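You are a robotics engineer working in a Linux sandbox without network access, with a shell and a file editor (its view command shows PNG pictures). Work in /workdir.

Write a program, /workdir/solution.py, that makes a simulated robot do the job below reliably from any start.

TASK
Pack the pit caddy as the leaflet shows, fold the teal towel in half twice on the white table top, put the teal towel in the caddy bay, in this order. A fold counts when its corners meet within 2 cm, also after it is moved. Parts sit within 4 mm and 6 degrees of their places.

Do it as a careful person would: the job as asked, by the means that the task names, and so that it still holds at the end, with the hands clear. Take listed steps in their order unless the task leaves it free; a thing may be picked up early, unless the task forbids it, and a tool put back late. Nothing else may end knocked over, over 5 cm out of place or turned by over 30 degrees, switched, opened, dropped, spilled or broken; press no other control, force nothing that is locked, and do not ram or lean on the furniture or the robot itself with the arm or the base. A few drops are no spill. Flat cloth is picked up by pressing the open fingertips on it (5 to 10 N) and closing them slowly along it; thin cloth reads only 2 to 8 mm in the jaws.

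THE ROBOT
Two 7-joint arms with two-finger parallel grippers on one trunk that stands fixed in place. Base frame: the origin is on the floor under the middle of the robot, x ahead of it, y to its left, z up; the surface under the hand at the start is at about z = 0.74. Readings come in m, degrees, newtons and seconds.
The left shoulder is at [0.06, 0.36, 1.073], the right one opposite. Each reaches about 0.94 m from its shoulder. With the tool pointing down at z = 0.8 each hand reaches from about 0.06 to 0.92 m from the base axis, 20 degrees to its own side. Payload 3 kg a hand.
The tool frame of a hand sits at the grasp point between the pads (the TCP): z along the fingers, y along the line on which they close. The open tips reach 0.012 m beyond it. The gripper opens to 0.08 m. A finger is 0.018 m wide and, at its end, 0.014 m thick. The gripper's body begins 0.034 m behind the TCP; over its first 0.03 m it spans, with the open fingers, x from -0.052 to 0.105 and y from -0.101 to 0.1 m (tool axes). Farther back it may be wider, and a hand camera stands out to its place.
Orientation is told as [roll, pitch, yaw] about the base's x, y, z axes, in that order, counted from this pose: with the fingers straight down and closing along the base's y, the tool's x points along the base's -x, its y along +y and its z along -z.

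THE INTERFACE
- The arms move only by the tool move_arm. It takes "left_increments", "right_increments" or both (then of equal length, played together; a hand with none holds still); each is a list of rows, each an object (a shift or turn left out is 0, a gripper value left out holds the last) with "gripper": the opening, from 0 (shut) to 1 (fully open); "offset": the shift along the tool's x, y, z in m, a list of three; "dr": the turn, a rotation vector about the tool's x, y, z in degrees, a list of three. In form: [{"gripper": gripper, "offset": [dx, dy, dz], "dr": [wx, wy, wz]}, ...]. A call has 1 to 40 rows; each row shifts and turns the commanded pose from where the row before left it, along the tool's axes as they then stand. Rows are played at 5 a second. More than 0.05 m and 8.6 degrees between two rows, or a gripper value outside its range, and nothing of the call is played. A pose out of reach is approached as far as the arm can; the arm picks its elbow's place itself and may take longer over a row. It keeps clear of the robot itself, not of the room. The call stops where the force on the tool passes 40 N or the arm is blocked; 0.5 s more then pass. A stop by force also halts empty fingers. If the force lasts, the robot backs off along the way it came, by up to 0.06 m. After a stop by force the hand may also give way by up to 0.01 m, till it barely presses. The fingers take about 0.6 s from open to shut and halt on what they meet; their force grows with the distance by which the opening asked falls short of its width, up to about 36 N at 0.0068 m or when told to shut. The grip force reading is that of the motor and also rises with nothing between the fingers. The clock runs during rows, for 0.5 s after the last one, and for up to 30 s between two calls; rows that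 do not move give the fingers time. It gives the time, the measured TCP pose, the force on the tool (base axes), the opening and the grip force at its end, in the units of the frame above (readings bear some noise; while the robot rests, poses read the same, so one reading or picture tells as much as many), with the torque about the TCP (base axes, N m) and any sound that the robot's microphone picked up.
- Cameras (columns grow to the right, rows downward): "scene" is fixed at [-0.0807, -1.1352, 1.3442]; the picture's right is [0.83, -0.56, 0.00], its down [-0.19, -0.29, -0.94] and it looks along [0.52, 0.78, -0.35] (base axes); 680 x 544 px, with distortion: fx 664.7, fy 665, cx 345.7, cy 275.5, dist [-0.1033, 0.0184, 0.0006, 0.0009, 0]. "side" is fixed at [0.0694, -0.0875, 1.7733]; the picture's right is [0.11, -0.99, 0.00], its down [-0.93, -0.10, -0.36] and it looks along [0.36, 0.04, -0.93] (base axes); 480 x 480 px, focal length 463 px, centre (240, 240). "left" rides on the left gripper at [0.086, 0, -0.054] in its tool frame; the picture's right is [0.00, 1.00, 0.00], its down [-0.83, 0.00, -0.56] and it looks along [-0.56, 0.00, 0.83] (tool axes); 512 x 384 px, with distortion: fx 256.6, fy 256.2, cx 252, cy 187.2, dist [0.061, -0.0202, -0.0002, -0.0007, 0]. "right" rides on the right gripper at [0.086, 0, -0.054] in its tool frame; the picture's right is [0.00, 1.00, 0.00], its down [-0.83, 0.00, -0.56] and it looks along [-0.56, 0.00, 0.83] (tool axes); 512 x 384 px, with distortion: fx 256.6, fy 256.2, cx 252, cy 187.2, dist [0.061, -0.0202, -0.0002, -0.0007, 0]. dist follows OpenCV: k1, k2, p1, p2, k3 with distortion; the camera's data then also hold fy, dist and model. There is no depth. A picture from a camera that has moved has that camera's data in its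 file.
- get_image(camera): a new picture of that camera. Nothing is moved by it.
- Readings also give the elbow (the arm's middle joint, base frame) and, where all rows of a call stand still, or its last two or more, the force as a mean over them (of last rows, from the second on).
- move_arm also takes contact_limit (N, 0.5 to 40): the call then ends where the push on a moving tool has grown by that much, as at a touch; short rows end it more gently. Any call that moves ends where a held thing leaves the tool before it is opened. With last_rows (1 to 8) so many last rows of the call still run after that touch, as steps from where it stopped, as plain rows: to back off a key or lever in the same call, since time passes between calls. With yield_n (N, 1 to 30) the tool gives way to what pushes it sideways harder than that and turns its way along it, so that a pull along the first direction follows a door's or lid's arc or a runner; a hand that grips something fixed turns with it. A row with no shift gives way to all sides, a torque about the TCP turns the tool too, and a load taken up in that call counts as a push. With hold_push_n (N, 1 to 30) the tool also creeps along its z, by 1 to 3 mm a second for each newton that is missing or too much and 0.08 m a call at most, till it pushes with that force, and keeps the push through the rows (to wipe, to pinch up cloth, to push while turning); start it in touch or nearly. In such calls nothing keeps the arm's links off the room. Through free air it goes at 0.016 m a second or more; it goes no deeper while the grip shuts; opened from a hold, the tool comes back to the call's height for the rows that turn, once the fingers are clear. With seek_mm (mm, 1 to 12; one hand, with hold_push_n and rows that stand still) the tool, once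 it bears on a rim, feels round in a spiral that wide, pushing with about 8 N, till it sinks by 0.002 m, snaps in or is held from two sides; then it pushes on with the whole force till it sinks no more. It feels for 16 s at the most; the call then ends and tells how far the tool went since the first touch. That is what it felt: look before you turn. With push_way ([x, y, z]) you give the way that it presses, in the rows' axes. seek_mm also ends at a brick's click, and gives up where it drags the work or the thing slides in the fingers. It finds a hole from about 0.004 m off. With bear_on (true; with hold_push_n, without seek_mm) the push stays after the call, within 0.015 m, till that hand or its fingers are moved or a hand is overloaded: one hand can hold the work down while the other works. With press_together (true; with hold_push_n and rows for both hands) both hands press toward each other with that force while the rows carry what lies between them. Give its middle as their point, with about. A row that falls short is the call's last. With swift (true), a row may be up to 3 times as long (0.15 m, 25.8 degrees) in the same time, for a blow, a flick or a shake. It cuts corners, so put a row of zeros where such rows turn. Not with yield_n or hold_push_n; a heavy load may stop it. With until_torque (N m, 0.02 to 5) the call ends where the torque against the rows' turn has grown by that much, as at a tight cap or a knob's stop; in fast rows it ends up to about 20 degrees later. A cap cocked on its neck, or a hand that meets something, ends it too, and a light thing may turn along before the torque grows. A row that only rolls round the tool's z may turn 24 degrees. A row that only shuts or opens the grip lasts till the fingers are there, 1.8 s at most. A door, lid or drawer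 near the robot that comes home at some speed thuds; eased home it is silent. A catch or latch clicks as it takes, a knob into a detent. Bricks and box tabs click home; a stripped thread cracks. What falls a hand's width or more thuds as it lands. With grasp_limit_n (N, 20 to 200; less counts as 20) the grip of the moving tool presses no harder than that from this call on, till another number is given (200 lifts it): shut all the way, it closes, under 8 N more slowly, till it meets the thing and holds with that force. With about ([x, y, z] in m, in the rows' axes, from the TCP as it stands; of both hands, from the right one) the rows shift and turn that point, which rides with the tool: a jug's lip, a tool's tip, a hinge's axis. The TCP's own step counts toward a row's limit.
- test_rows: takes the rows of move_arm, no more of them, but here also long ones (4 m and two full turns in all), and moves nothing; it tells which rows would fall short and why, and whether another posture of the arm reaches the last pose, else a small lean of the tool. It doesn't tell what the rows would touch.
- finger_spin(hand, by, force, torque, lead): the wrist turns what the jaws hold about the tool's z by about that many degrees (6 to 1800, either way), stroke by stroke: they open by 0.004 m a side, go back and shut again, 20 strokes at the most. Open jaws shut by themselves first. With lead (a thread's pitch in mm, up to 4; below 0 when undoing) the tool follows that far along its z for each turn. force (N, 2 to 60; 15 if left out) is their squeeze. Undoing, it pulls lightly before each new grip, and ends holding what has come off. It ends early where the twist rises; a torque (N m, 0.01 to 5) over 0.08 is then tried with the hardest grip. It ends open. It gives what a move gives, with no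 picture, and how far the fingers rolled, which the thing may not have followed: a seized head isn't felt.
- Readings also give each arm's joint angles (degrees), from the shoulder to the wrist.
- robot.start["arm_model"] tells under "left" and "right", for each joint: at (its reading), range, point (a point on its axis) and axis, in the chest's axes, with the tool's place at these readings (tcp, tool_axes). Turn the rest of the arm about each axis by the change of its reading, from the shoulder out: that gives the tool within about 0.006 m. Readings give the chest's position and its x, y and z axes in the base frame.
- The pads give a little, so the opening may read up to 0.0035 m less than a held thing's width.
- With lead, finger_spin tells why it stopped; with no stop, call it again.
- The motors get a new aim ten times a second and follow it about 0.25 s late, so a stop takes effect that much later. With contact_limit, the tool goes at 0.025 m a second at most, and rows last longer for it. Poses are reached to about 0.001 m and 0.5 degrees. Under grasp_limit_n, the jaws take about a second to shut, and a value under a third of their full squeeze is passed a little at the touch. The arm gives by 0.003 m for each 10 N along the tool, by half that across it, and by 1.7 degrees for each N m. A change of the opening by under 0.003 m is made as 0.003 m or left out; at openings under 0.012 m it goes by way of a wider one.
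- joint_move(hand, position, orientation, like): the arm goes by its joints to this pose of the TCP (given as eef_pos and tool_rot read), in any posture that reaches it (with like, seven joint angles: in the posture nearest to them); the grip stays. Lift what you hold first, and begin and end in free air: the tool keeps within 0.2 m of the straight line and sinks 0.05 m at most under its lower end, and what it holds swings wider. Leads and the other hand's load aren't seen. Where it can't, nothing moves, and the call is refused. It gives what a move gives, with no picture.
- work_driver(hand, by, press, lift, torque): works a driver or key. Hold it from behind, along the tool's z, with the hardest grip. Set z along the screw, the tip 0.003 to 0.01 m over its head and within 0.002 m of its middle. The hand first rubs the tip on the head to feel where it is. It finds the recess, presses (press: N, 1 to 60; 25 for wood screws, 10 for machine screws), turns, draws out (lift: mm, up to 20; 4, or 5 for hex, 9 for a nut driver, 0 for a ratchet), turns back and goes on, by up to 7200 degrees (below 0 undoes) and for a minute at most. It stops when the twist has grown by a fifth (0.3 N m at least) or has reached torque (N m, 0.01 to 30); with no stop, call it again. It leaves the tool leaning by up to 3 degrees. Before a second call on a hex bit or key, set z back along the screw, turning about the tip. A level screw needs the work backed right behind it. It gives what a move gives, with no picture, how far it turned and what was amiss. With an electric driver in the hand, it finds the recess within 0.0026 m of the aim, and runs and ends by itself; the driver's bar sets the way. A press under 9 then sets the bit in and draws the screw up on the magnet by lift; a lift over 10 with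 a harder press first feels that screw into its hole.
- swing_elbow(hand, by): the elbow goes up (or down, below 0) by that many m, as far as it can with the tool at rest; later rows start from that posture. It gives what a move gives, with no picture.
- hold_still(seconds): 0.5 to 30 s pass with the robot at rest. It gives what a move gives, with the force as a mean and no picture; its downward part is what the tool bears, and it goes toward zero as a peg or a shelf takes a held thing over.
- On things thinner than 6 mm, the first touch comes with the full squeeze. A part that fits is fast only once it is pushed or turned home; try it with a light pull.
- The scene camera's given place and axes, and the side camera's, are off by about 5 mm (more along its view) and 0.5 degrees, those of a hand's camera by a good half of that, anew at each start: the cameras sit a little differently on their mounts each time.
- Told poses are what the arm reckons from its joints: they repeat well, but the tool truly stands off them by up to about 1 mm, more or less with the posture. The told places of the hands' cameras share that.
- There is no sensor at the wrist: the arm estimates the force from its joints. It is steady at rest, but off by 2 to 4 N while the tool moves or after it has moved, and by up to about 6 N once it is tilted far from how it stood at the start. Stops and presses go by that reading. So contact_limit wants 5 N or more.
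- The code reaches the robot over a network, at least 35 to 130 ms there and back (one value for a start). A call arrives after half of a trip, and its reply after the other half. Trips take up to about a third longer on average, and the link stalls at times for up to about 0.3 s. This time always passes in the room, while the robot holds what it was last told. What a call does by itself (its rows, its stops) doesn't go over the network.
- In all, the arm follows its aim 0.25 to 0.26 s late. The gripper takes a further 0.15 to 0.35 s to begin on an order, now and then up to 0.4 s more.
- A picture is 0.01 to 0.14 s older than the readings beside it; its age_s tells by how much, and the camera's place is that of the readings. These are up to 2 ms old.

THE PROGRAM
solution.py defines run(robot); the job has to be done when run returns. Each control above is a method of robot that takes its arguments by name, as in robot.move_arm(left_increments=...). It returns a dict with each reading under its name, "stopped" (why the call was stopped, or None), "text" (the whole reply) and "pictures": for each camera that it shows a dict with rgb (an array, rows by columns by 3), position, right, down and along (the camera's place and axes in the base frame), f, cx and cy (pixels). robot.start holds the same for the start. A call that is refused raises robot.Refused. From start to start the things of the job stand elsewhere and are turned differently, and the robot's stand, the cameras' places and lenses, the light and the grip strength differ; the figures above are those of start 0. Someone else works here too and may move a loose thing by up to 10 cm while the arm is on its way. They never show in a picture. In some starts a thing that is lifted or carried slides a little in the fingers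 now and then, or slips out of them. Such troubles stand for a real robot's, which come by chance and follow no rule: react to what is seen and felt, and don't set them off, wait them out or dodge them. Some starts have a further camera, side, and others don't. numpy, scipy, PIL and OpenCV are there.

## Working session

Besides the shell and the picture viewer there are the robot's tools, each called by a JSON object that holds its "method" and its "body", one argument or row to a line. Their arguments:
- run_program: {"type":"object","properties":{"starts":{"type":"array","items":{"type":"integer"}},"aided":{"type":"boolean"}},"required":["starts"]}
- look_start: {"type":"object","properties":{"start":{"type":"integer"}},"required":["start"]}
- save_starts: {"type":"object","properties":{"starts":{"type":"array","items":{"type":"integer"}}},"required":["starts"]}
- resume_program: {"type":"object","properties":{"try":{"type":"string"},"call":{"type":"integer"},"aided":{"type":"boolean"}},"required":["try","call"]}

Start 0 reads:
t: 0.0
left_eef_pos: [0.6226, 0.1638, 1.0374]
left_tool_rot: [0.0, -0.1, 0.1]
left_force: [0.0, 0.0, 0.0]
left_torque: [0.0, 0.0, 0.0]
left_gripper_width: 0.08
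left_gripper_force: 0.1
left_joint angles: [12.1, 10.0, 7.5, 110.9, -1.5, 59.1, 20.4]
left_elbow: [0.19, 0.3209, 1.3701]
right_eef_pos: [0.5698, -0.3758, 1.0771]
right_tool_rot: [0.0, 0.0, 0.1]
right_force: [0.0, 0.0, 0.0]
right_torque: [0.0, 0.0, 0.0]
right_gripper_width: 0.08
right_gripper_force: 0.1
right_joint angles: [-2.7, -6.6, 0.9, 125.4, 0.1, 61.3, -1.9]
right_elbow: [0.106, -0.3611, 1.3959]
chest position: [0.0001, 0.0001, 1.0728]
chest axes: [[1.0, 0.0004, 0.0], [-0.0004, 1.0, 0.0], [0.0, 0.0, 1.0]]
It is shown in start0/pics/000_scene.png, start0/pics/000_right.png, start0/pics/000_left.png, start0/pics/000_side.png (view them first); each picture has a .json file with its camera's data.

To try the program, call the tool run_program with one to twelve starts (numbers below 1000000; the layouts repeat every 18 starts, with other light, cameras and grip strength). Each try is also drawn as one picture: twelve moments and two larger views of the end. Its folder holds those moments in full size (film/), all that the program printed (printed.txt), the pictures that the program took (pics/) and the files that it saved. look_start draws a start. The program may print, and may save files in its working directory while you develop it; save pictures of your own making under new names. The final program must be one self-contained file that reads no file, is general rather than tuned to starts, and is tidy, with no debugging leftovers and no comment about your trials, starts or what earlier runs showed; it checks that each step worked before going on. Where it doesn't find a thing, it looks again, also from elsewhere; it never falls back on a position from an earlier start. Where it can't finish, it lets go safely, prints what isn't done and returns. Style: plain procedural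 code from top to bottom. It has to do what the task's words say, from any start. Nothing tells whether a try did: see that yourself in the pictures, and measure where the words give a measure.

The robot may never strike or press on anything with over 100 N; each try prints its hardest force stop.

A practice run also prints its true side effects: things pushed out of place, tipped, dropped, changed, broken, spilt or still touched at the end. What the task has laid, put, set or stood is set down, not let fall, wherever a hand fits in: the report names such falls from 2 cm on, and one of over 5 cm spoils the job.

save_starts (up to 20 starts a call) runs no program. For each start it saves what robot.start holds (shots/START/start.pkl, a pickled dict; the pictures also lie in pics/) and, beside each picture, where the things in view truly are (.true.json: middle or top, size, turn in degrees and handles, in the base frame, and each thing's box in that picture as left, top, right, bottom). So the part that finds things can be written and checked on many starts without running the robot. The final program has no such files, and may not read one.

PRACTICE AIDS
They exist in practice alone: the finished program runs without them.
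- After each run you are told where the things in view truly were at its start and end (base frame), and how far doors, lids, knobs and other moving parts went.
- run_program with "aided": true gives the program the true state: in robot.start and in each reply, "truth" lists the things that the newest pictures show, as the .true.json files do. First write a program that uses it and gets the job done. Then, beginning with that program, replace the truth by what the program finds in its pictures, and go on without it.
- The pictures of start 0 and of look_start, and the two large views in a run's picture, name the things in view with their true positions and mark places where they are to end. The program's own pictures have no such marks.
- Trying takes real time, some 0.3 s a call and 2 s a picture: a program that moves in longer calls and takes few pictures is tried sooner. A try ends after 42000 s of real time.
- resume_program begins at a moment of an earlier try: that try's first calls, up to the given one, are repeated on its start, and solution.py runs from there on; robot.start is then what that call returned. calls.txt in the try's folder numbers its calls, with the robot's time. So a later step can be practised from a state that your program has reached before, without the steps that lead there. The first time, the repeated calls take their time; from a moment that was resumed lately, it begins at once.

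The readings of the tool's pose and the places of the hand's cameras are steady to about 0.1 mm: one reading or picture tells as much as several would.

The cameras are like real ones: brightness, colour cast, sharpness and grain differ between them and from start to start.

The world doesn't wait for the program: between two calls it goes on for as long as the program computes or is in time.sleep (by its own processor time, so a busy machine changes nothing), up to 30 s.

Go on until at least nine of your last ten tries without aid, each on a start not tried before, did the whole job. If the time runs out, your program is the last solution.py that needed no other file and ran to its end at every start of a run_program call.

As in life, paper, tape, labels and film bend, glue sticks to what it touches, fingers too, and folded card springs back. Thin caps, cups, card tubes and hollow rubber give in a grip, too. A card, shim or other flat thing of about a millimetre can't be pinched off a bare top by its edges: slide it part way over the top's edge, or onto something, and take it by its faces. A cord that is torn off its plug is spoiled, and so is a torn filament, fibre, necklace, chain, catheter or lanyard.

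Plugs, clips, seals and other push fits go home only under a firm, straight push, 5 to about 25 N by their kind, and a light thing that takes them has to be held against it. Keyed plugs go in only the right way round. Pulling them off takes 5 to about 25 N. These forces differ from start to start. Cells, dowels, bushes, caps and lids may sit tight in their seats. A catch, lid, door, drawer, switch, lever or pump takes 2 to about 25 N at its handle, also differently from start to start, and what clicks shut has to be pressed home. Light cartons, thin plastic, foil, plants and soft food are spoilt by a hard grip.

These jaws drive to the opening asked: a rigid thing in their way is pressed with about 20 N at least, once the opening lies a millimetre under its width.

```bash
cd /workdir; ls -laR . | head -100; for f in start0/pics/*.json; do echo $f; cat $f; echo; done
```

```text
.:
total 16
drwxr-xr-x  4 agent agent 4096 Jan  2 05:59 .
drwxr-xr-x 22 root  root  4096 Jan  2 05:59 ..
drwxr-xr-x  2 agent agent 4096 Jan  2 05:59 pics
drwxr-xr-x  3 agent agent 4096 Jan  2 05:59 start0

./pics:
total 8
drwxr-xr-x 2 agent agent 4096 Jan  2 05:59 .
drwxr-xr-x 4 agent agent 4096 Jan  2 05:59 ..

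./start0:
total 12
drwxr-xr-x 3 agent agent 4096 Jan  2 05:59 .
drwxr-xr-x 4 agent agent 4096 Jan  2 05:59 ..
drwxr-xr-x 2 agent agent 4096 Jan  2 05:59 pics

./start0/pics:
total 1352
drwxr-xr-x 2 agent agent   4096 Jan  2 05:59 .
drwxr-xr-x 3 agent agent   4096 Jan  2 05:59 ..
-rw-r--r-- 1 agent agent    271 Jan  1  1970 000_left.json
-rw-r--r-- 1 agent agent 238397 Jan  1  1970 000_left.png
-rw-r--r-- 1 agent agent    273 Jan  1  1970 000_right.json
-rw-r--r-- 1 agent agent 265776 Jan  1  1970 000_right.png
-rw-r--r-- 1 agent agent    278 Jan  1  1970 000_scene.json
-rw-r--r-- 1 agent agent 488498 Jan  1  1970 000_scene.png
-rw-r--r-- 1 agent agent    199 Jan  1  1970 000_side.json
-rw-r--r-- 1 agent agent 356909 Jan  1  1970 000_side.png
start0/pics/000_left.json
{"position": [0.5358, 0.1632, 1.0914], "right": [-0.0023, 1.0, 0.0], "down": [0.8248, 0.0019, 0.5653], "along": [0.5653, 0.0013, -0.8248], "f": 256.6, "cx": 252.0, "cy": 187.2, "fy": 256.2, "dist": [0.061, -0.0202, -0.0002, -0.0007, 0], "model": "radial", "age_s": 0.084}
start0/pics/000_right.json
{"position": [0.4847, -0.3755, 1.1315], "right": [-0.0019, 1.0, 0.0004], "down": [0.8258, 0.0014, 0.564], "along": [0.564, 0.0014, -0.8258], "f": 256.6, "cx": 252.0, "cy": 187.2, "fy": 256.2, "dist": [0.061, -0.0202, -0.0002, -0.0007, 0], "model": "radial", "age_s": 0.074}
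start0/pics/000_scene.json
{"position": [-0.0807, -1.1352, 1.3442], "right": [0.8307, -0.5567, 0.0], "down": [-0.1949, -0.2908, -0.9367], "along": [0.5215, 0.7781, -0.3501], "f": 664.7, "cx": 345.7, "cy": 275.5, "fy": 665.0, "dist": [-0.1033, 0.0184, 0.0006, 0.0009, 0], "model": "radial", "age_s": 0.085}
start0/pics/000_side.json
{"position": [0.0694, -0.0875, 1.7733], "right": [0.1085, -0.9941, 0.0], "down": [-0.9274, -0.1012, -0.3602], "along": [0.3581, 0.0391, -0.9329], "f": 463.2, "cx": 240.0, "cy": 240.0, "age_s": 0.102}
```

View /workdir/start0/pics/000_scene.png

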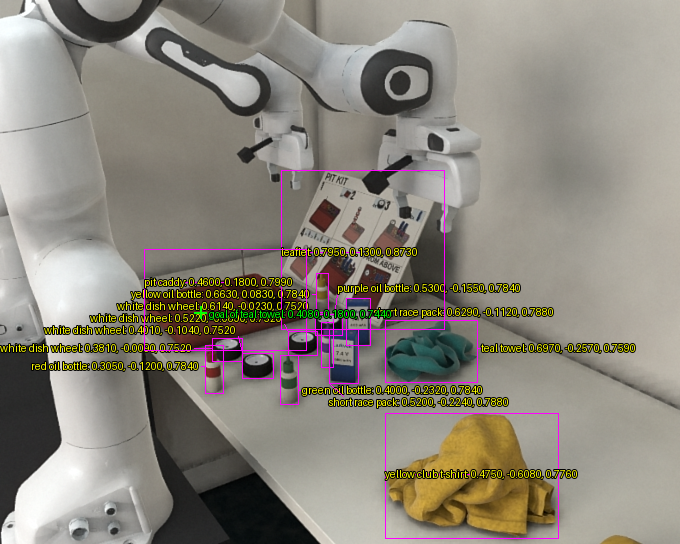

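View /workdir/start0/pics/000_side.png

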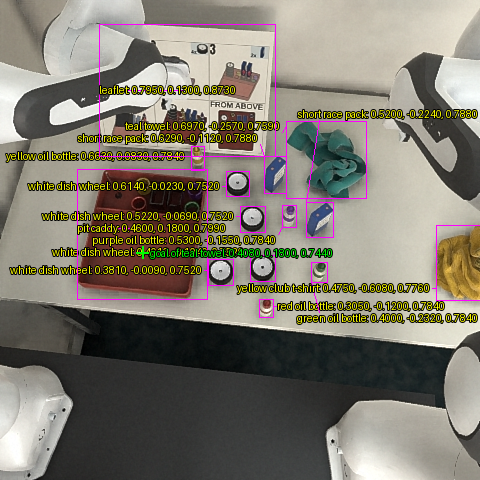

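View /workdir/start0/pics/000_left.png

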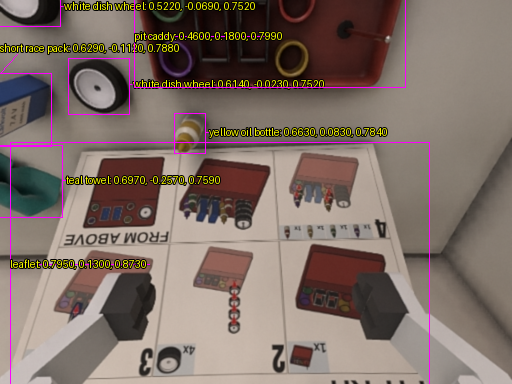

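View /workdir/start0/pics/000_right.png

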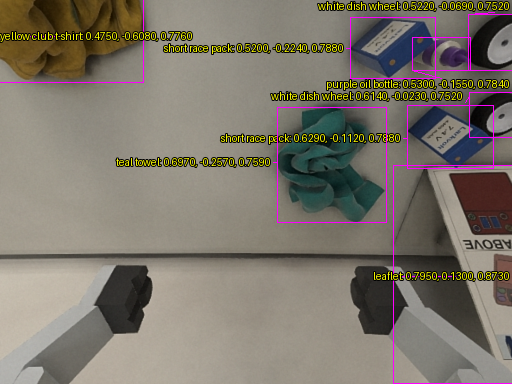

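{"method": "save_starts", "body": {
  "starts": [0,1,2,3,4,5,6,7,8,9,10,11,12,13,14,15,16,17]
}}

```text
shots/0: start.pkl, pics/000_scene.true.json, pics/000_right.true.json, pics/000_left.true.json, pics/000_side.true.json
shots/1: start.pkl, pics/000_scene.true.json, pics/000_right.true.json, pics/000_left.true.json, pics/000_side.true.json
shots/2: start.pkl, pics/000_scene.true.json, pics/000_right.true.json, pics/000_left.true.json, pics/000_side.true.json
shots/3: start.pkl, pics/000_scene.true.json, pics/000_right.true.json, pics/000_left.true.json, pics/000_side.true.json
shots/4: start.pkl, pics/000_scene.true.json, pics/000_right.true.json, pics/000_left.true.json, pics/000_side.true.json
shots/5: start.pkl, pics/000_scene.true.json, pics/000_right.true.json, pics/000_left.true.json, pics/000_side.true.json
shots/6: start.pkl, pics/000_scene.true.json, pics/000_right.true.json, pics/000_left.true.json, pics/000_side.true.json
shots/7: start.pkl, pics/000_scene.true.json, pics/000_right.true.json, pics/000_left.true.json, pics/000_side.true.json
shots/8: start.pkl, pics/000_scene.true.json, pics/000_right.true.json, pics/000_left.true.json, pics/000_side.true.json
shots/9: start.pkl, pics/000_scene.true.json, pics/000_right.true.json, pics/000_left.true.json, pics/000_side.true.json
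shots/10: start.pkl, pics/000_scene.true.json, pics/000_right.true.json, pics/000_left.true.json, pics/000_side.true.json
shots/11: start.pkl, pics/000_scene.true.json, pics/000_right.true.json, pics/000_left.true.json, pics/000_side.true.json
shots/12: start.pkl, pics/000_scene.true.json, pics/000_right.true.json, pics/000_left.true.json, pics/000_side.true.json
shots/13: start.pkl, pics/000_scene.true.json, pics/000_right.true.json, pics/000_left.true.json, pics/000_side.true.json
shots/14: start.pkl, pics/000_scene.true.json, pics/000_right.true.json, pics/000_left.true.json, pics/000_side.true.json
shots/15: start.pkl, pics/000_scene.true.json, pics/000_right.true.json, pics/000_left.true.json, pics/000_side.true.json
shots/16: start.pkl, pics/000_scene.true.json, pics/000_right.true.json, pics/000_left.true.json, pics/000_side.true.json
shots/17: start.pkl, pics/000_scene.true.json, pics/000_right.true.json, pics/000_left.true.json, pics/000_side.true.json
```

```bash
cd /workdir; nproc; free -g; python3 -c "import cv2, scipy, numpy, PIL; print(cv2.__version__, scipy.__version__, numpy.__version__, PIL.__version__)"; python3 --version; pip list 2>/dev/null
```

```text
2
               total        used        free      shared  buff/cache   available
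Mem:               3           0           3           0           0           3
Swap:              0           0           0
4.12.0 1.16.1 2.3.5 12.3.0
Python 3.13.15
```

```bash
cd /workdir; ls shots/0 shots/0/pics; cat shots/0/pics/000_side.true.json; echo; python3 -c "
import pickle
s=pickle.load(open('shots/0/start.pkl','rb'))
for k,v in s.items():
    if k=='pictures':
        for c,p in v.items(): print(c,{a:(b if a!='rgb' else b.shape) for a,b in p.items()})
    else: print(k,repr(v))
"
```

```text
shots/0:
pics
start.pkl

shots/0/pics:
000_left.json
000_left.png
000_left.true.json
000_right.json
000_right.png
000_right.true.json
000_scene.json
000_scene.png
000_scene.true.json
000_side.json
000_side.png
000_side.true.json
{"time_s": 0.0, "things": [{"name": "white dish wheel", "centre": [0.401, -0.104, 0.752], "size": [0.058, 0.057, 0.025], "yaw": -163.0, "tilt": 0, "foot_top_z": [0.74, 0.765], "box": [250, 255, 275, 281]}, {"name": "white dish wheel", "centre": [0.381, -0.009, 0.752], "size": [0.058, 0.057, 0.025], "yaw": -73.0, "tilt": 0, "foot_top_z": [0.74, 0.765], "box": [208, 259, 233, 285]}, {"name": "white dish wheel", "centre": [0.522, -0.069, 0.752], "size": [0.058, 0.057, 0.025], "yaw": 60.0, "tilt": 0, "foot_top_z": [0.74, 0.765], "box": [240, 206, 265, 232]}, {"name": "white dish wheel", "centre": [0.614, -0.023, 0.752], "size": [0.058, 0.057, 0.025], "yaw": -75.0, "tilt": 0, "foot_top_z": [0.74, 0.765], "box": [226, 171, 249, 196]}, {"name": "red oil bottle", "centre": [0.305, -0.12, 0.784], "size": [0.028, 0.028, 0.088], "yaw": 99.0, "tilt": 0, "foot_top_z": [0.74, 0.828], "box": [259, 299, 273, 317]}, {"name": "yellow oil bottle", "centre": [0.663, 0.083, 0.784], "size": [0.028, 0.028, 0.088], "yaw": 179.0, "tilt": 0, "foot_top_z": [0.74, 0.828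], "box": [191, 146, 204, 170]}, {"name": "green oil bottle", "centre": [0.4, -0.232, 0.784], "size": [0.028, 0.028, 0.088], "yaw": -148.0, "tilt": 0, "foot_top_z": [0.74, 0.828], "box": [311, 262, 327, 282]}, {"name": "purple oil bottle", "centre": [0.53, -0.155, 0.784], "size": [0.028, 0.028, 0.088], "yaw": -168.0, "tilt": 0, "foot_top_z": [0.74, 0.828], "box": [282, 205, 296, 227]}, {"name": "short race pack", "centre": [0.52, -0.224, 0.788], "size": [0.025, 0.047, 0.096], "yaw": -136.0, "tilt": 0, "foot_top_z": [0.74, 0.836], "box": [306, 202, 333, 237]}, {"name": "short race pack", "centre": [0.629, -0.112, 0.788], "size": [0.025, 0.047, 0.096], "yaw": -123.0, "tilt": 0, "foot_top_z": [0.74, 0.836], "box": [264, 156, 286, 193]}, {"name": "teal towel", "centre": [0.697, -0.257, 0.759], "corners": [[0.599, -0.251, 0.768], [0.67, -0.337, 0.766], [0.801, -0.264, 0.751], [0.756, -0.135, 0.741]], "top_z": 0.805, "own_corners": [[0.663, -0.213, 0.744], [0.61, -0.301, 0.741], [0.785, -0.3, 0.741], [0.756, -0.135, 0.741]], "lies_open": 0.24, "box": [286, 121, 366, 198]}, {"name": "white table top", "top": [0.6, -0.25, 0.74], "size": [1.55, 0.65], "yaw": -90.0}, {"name": "caddy bay", "top": [0.408, 0.18, 0.744], "size": [0.244, 0.18], "yaw": -90.0}, {"name": "leaflet", "centre": [0.795, 0.13, 0.873], "size": [0.42, 0.193, 0.265], "yaw": -88.0, "tilt": 0, "foot_top_z": [0.74, 1.005], "box": [99, 24, 275, 156]}, {"name": "pit caddy", "centre": [0.46, 0.18, 0.799], "size": [0.256, 0.296, 0.118], "yaw": -90.0, "tilt": 0, "foot_top_z": [0.74, 0.858], "box": [77, 169, 207, 299]}, {"name": "yellow club t-shirt", "centre": [0.475, -0.608, 0.776], "corners": [[0.379, -0.59, 0.751], [0.527, -0.713, 0.745], [0.566, -0.675, 0.757], [0.414, -0.505, 0.746]], "top_z": 0.865, "own_corners":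 [[0.396, -0.607, 0.742], [0.468, -0.597, 0.742], [0.522, -0.7, 0.741], [0.42, -0.525, 0.741]], "lies_open": 0.19, "neck": [0.556, -0.62, 0.745], "box": [436, 225, 480, 300]}]}
stopped None
text 't: 0.0\nleft_eef_pos: [0.6226, 0.1638, 1.0374]\nleft_tool_rot: [0.0, -0.1, 0.1]\nleft_force: [0.0, 0.0, 0.0]\nleft_torque: [0.0, 0.0, 0.0]\nleft_gripper_width: 0.08\nleft_gripper_force: 0.1\nleft_joint angles: [12.1, 10.0, 7.5, 110.9, -1.5, 59.1, 20.4]\nleft_elbow: [0.19, 0.3209, 1.3701]\nright_eef_pos: [0.5698, -0.3758, 1.0771]\nright_tool_rot: [0.0, 0.0, 0.1]\nright_force: [0.0, 0.0, 0.0]\nright_torque: [0.0, 0.0, 0.0]\nright_gripper_width: 0.08\nright_gripper_force: 0.1\nright_joint angles: [-2.7, -6.6, 0.9, 125.4, 0.1, 61.3, -1.9]\nright_elbow: [0.106, -0.3611, 1.3959]\nchest position: [0.0001, 0.0001, 1.0728]\nchest axes: [[1.0, 0.0004, 0.0], [-0.0004, 1.0, 0.0], [0.0, 0.0, 1.0]]'
t 0.0
left_eef_pos [0.6226, 0.1638, 1.0374]
left_tool_rot [0.0, -0.1, 0.1]
left_force [0.0, 0.0, 0.0]
left_torque [0.0, 0.0, 0.0]
left_gripper_width 0.08
left_gripper_force 0.1
left_joint angles [12.1, 10.0, 7.5, 110.9, -1.5, 59.1, 20.4]
left_elbow [0.19, 0.3209, 1.3701]
right_eef_pos [0.5698, -0.3758, 1.0771]
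right_tool_rot [0.0, 0.0, 0.1]
right_force [0.0, 0.0, 0.0]
right_torque [0.0, 0.0, 0.0]
right_gripper_width 0.08
right_gripper_force 0.1
right_joint angles [-2.7, -6.6, 0.9, 125.4, 0.1, 61.3, -1.9]
right_elbow [0.106, -0.3611, 1.3959]
chest position [0.0001, 0.0001, 1.0728]
chest axes [[1.0, 0.0004, 0.0], [-0.0004, 1.0, 0.0], [0.0, 0.0, 1.0]]
scene {'position': array([-0.0807, -1.1352,  1.3442]), 'right': array([ 0.8307, -0.5567,  0.    ]), 'down': array([-0.1949, -0.2908, -0.9367]), 'along': array([ 0.5215,  0.7781, -0.3501]), 'f': 664.7, 'cx': 345.7, 'cy': 275.5, 'fy': 665.0, 'dist': array([-0.1033,  0.0184,  0.0006,  0.0009,  0.    ]), 'model': 'radial', 'age_s': 0.085, 'rgb': (544, 680, 3)}
right {'position': array([ 0.4847, -0.3755,  1.1315]), 'right': array([-1.9e-03,  1.0e+00,  4.0e-04]), 'down': array([0.8258, 0.0014, 0.564 ]), 'along': array([ 0.564 ,  0.0014, -0.8258]), 'f': 256.6, 'cx': 252.0, 'cy': 187.2, 'fy': 256.2, 'dist': array([ 0.061 , -0.0202, -0.0002, -0.0007,  0.    ]), 'model': 'radial', 'age_s': 0.074, 'rgb': (384, 512, 3)}
left {'position': array([0.5358, 0.1632, 1.0914]), 'right': array([-0.0023,  1.    ,  0.    ]), 'down': array([0.8248, 0.0019, 0.5653]), 'along': array([ 0.5653,  0.0013, -0.8248]), 'f': 256.6, 'cx': 252.0, 'cy': 187.2, 'fy': 256.2, 'dist': array([ 0.061 , -0.0202, -0.0002, -0.0007,  0.    ]), 'model': 'radial', 'age_s': 0.084, 'rgb': (384, 512, 3)}
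side {'position': array([ 0.0694, -0.0875,  1.7733]), 'right': array([ 0.1085, -0.9941,  0.    ]), 'down': array([-0.9274, -0.1012, -0.3602]), 'along': array([ 0.3581,  0.0391, -0.9329]), 'f': 463.2, 'cx': 240.0, 'cy': 240.0, 'age_s': 0.102, 'rgb': (480, 480, 3)}
arm_model {'left': {'at': [12.12, 9.98, 7.5, 110.9, -1.52, 59.11, 20.37], 'range': [[-164.0, 164.0], [-99.0, 99.0], [-164.0, 164.0], [6.0, 174.0], [-164.0, 164.0], [-33.0, 179.0], [-209.0, 119.0]], 'point': [[0.06, 0.36, 0.0], [0.06, 0.36, 0.0], [0.1136, 0.3485, 0.3112], [0.1901, 0.3211, 0.297], [0.5398, 0.1941, 0.1713], [0.5398, 0.1941, 0.1713], [0.6225, 0.1636, 0.0644]], 'axis': [[0.0, 0.0, -1.0], [0.21, 0.9777, 0.0], [-0.1695, 0.0364, -0.9849], [0.3338, 0.9424, -0.0226], [-0.8058, 0.2977, 0.512], [0.3467, 0.938, 0.0002], [-0.0016, 0.0004, 1.0]], 'slides': [False, False, False, False, False, False, False], 'tcp': [0.6227, 0.1635, -0.0356], 'tool_axes': [[-1.0, -0.0014, -0.0016], [-0.0014, 1.0, -0.0004], [0.0016, -0.0004, -1.0]]}, 'right': {'at': [-2.74, -6.61, 0.92, 125.36, 0.1, 61.26, -1.95], 'range': [[-164.0, 164.0], [-99.0, 99.0], [-164.0, 164.0], [6.0, 174.0], [-164.0, 164.0], [-33.0, 179.0], [-209.0, 119.0]], 'point': [[0.06, -0.36, 0.0], [0.06, -0.36, 0.0], [0.0237, -0.3583, 0.3139], [0.1056, -0.3609, 0.3234], [0.4817, -0.3731, 0.2111], [0.4817, -0.3731, 0.2111], [0.5697, -0.376, 0.1041]], 'axis': [[0.0, 0.0, 1.0], [0.0478, 0.9989, 0.0], [-0.115, 0.0055, 0.9933], [0.0319, 0.9995, -0.0018], [0.8763, -0.0288, -0.4809], [0.0327, 0.9995, -0.0003], [-0.0001, -0.0003, -1.0]], 'slides': [False, False, False, False, False, False, False], 'tcp': [0.5696, -0.376, 0.0041], 'tool_axes': [[-1.0, -0.0013, 0.0001], [-0.0013, 1.0, -0.0003], [-0.0001, -0.0003, -1.0]]}}
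```

```bash
cd /workdir; mkdir -p w; python3 -c "
import pickle,cv2,numpy as np
for name,cam in (('side','side'),('scene','scene')):
  for part in range(2):
    ims=[]
    for i in range(part*9,part*9+9):
        s=pickle.load(open(f'shots/{i}/start.pkl','rb'))
        im=s['pictures'][cam]['rgb'][:,:,::-1].copy()
        cv2.putText(im,str(i),(5,25),0,0.9,(0,255,255),2)
        ims.append(im)
    g=np.vstack([np.hstack(ims[r*3:r*3+3]) for r in range(3)])
    cv2.imwrite(f'w/{name}{part}.png',g)
"
```

```text
(no output)
```

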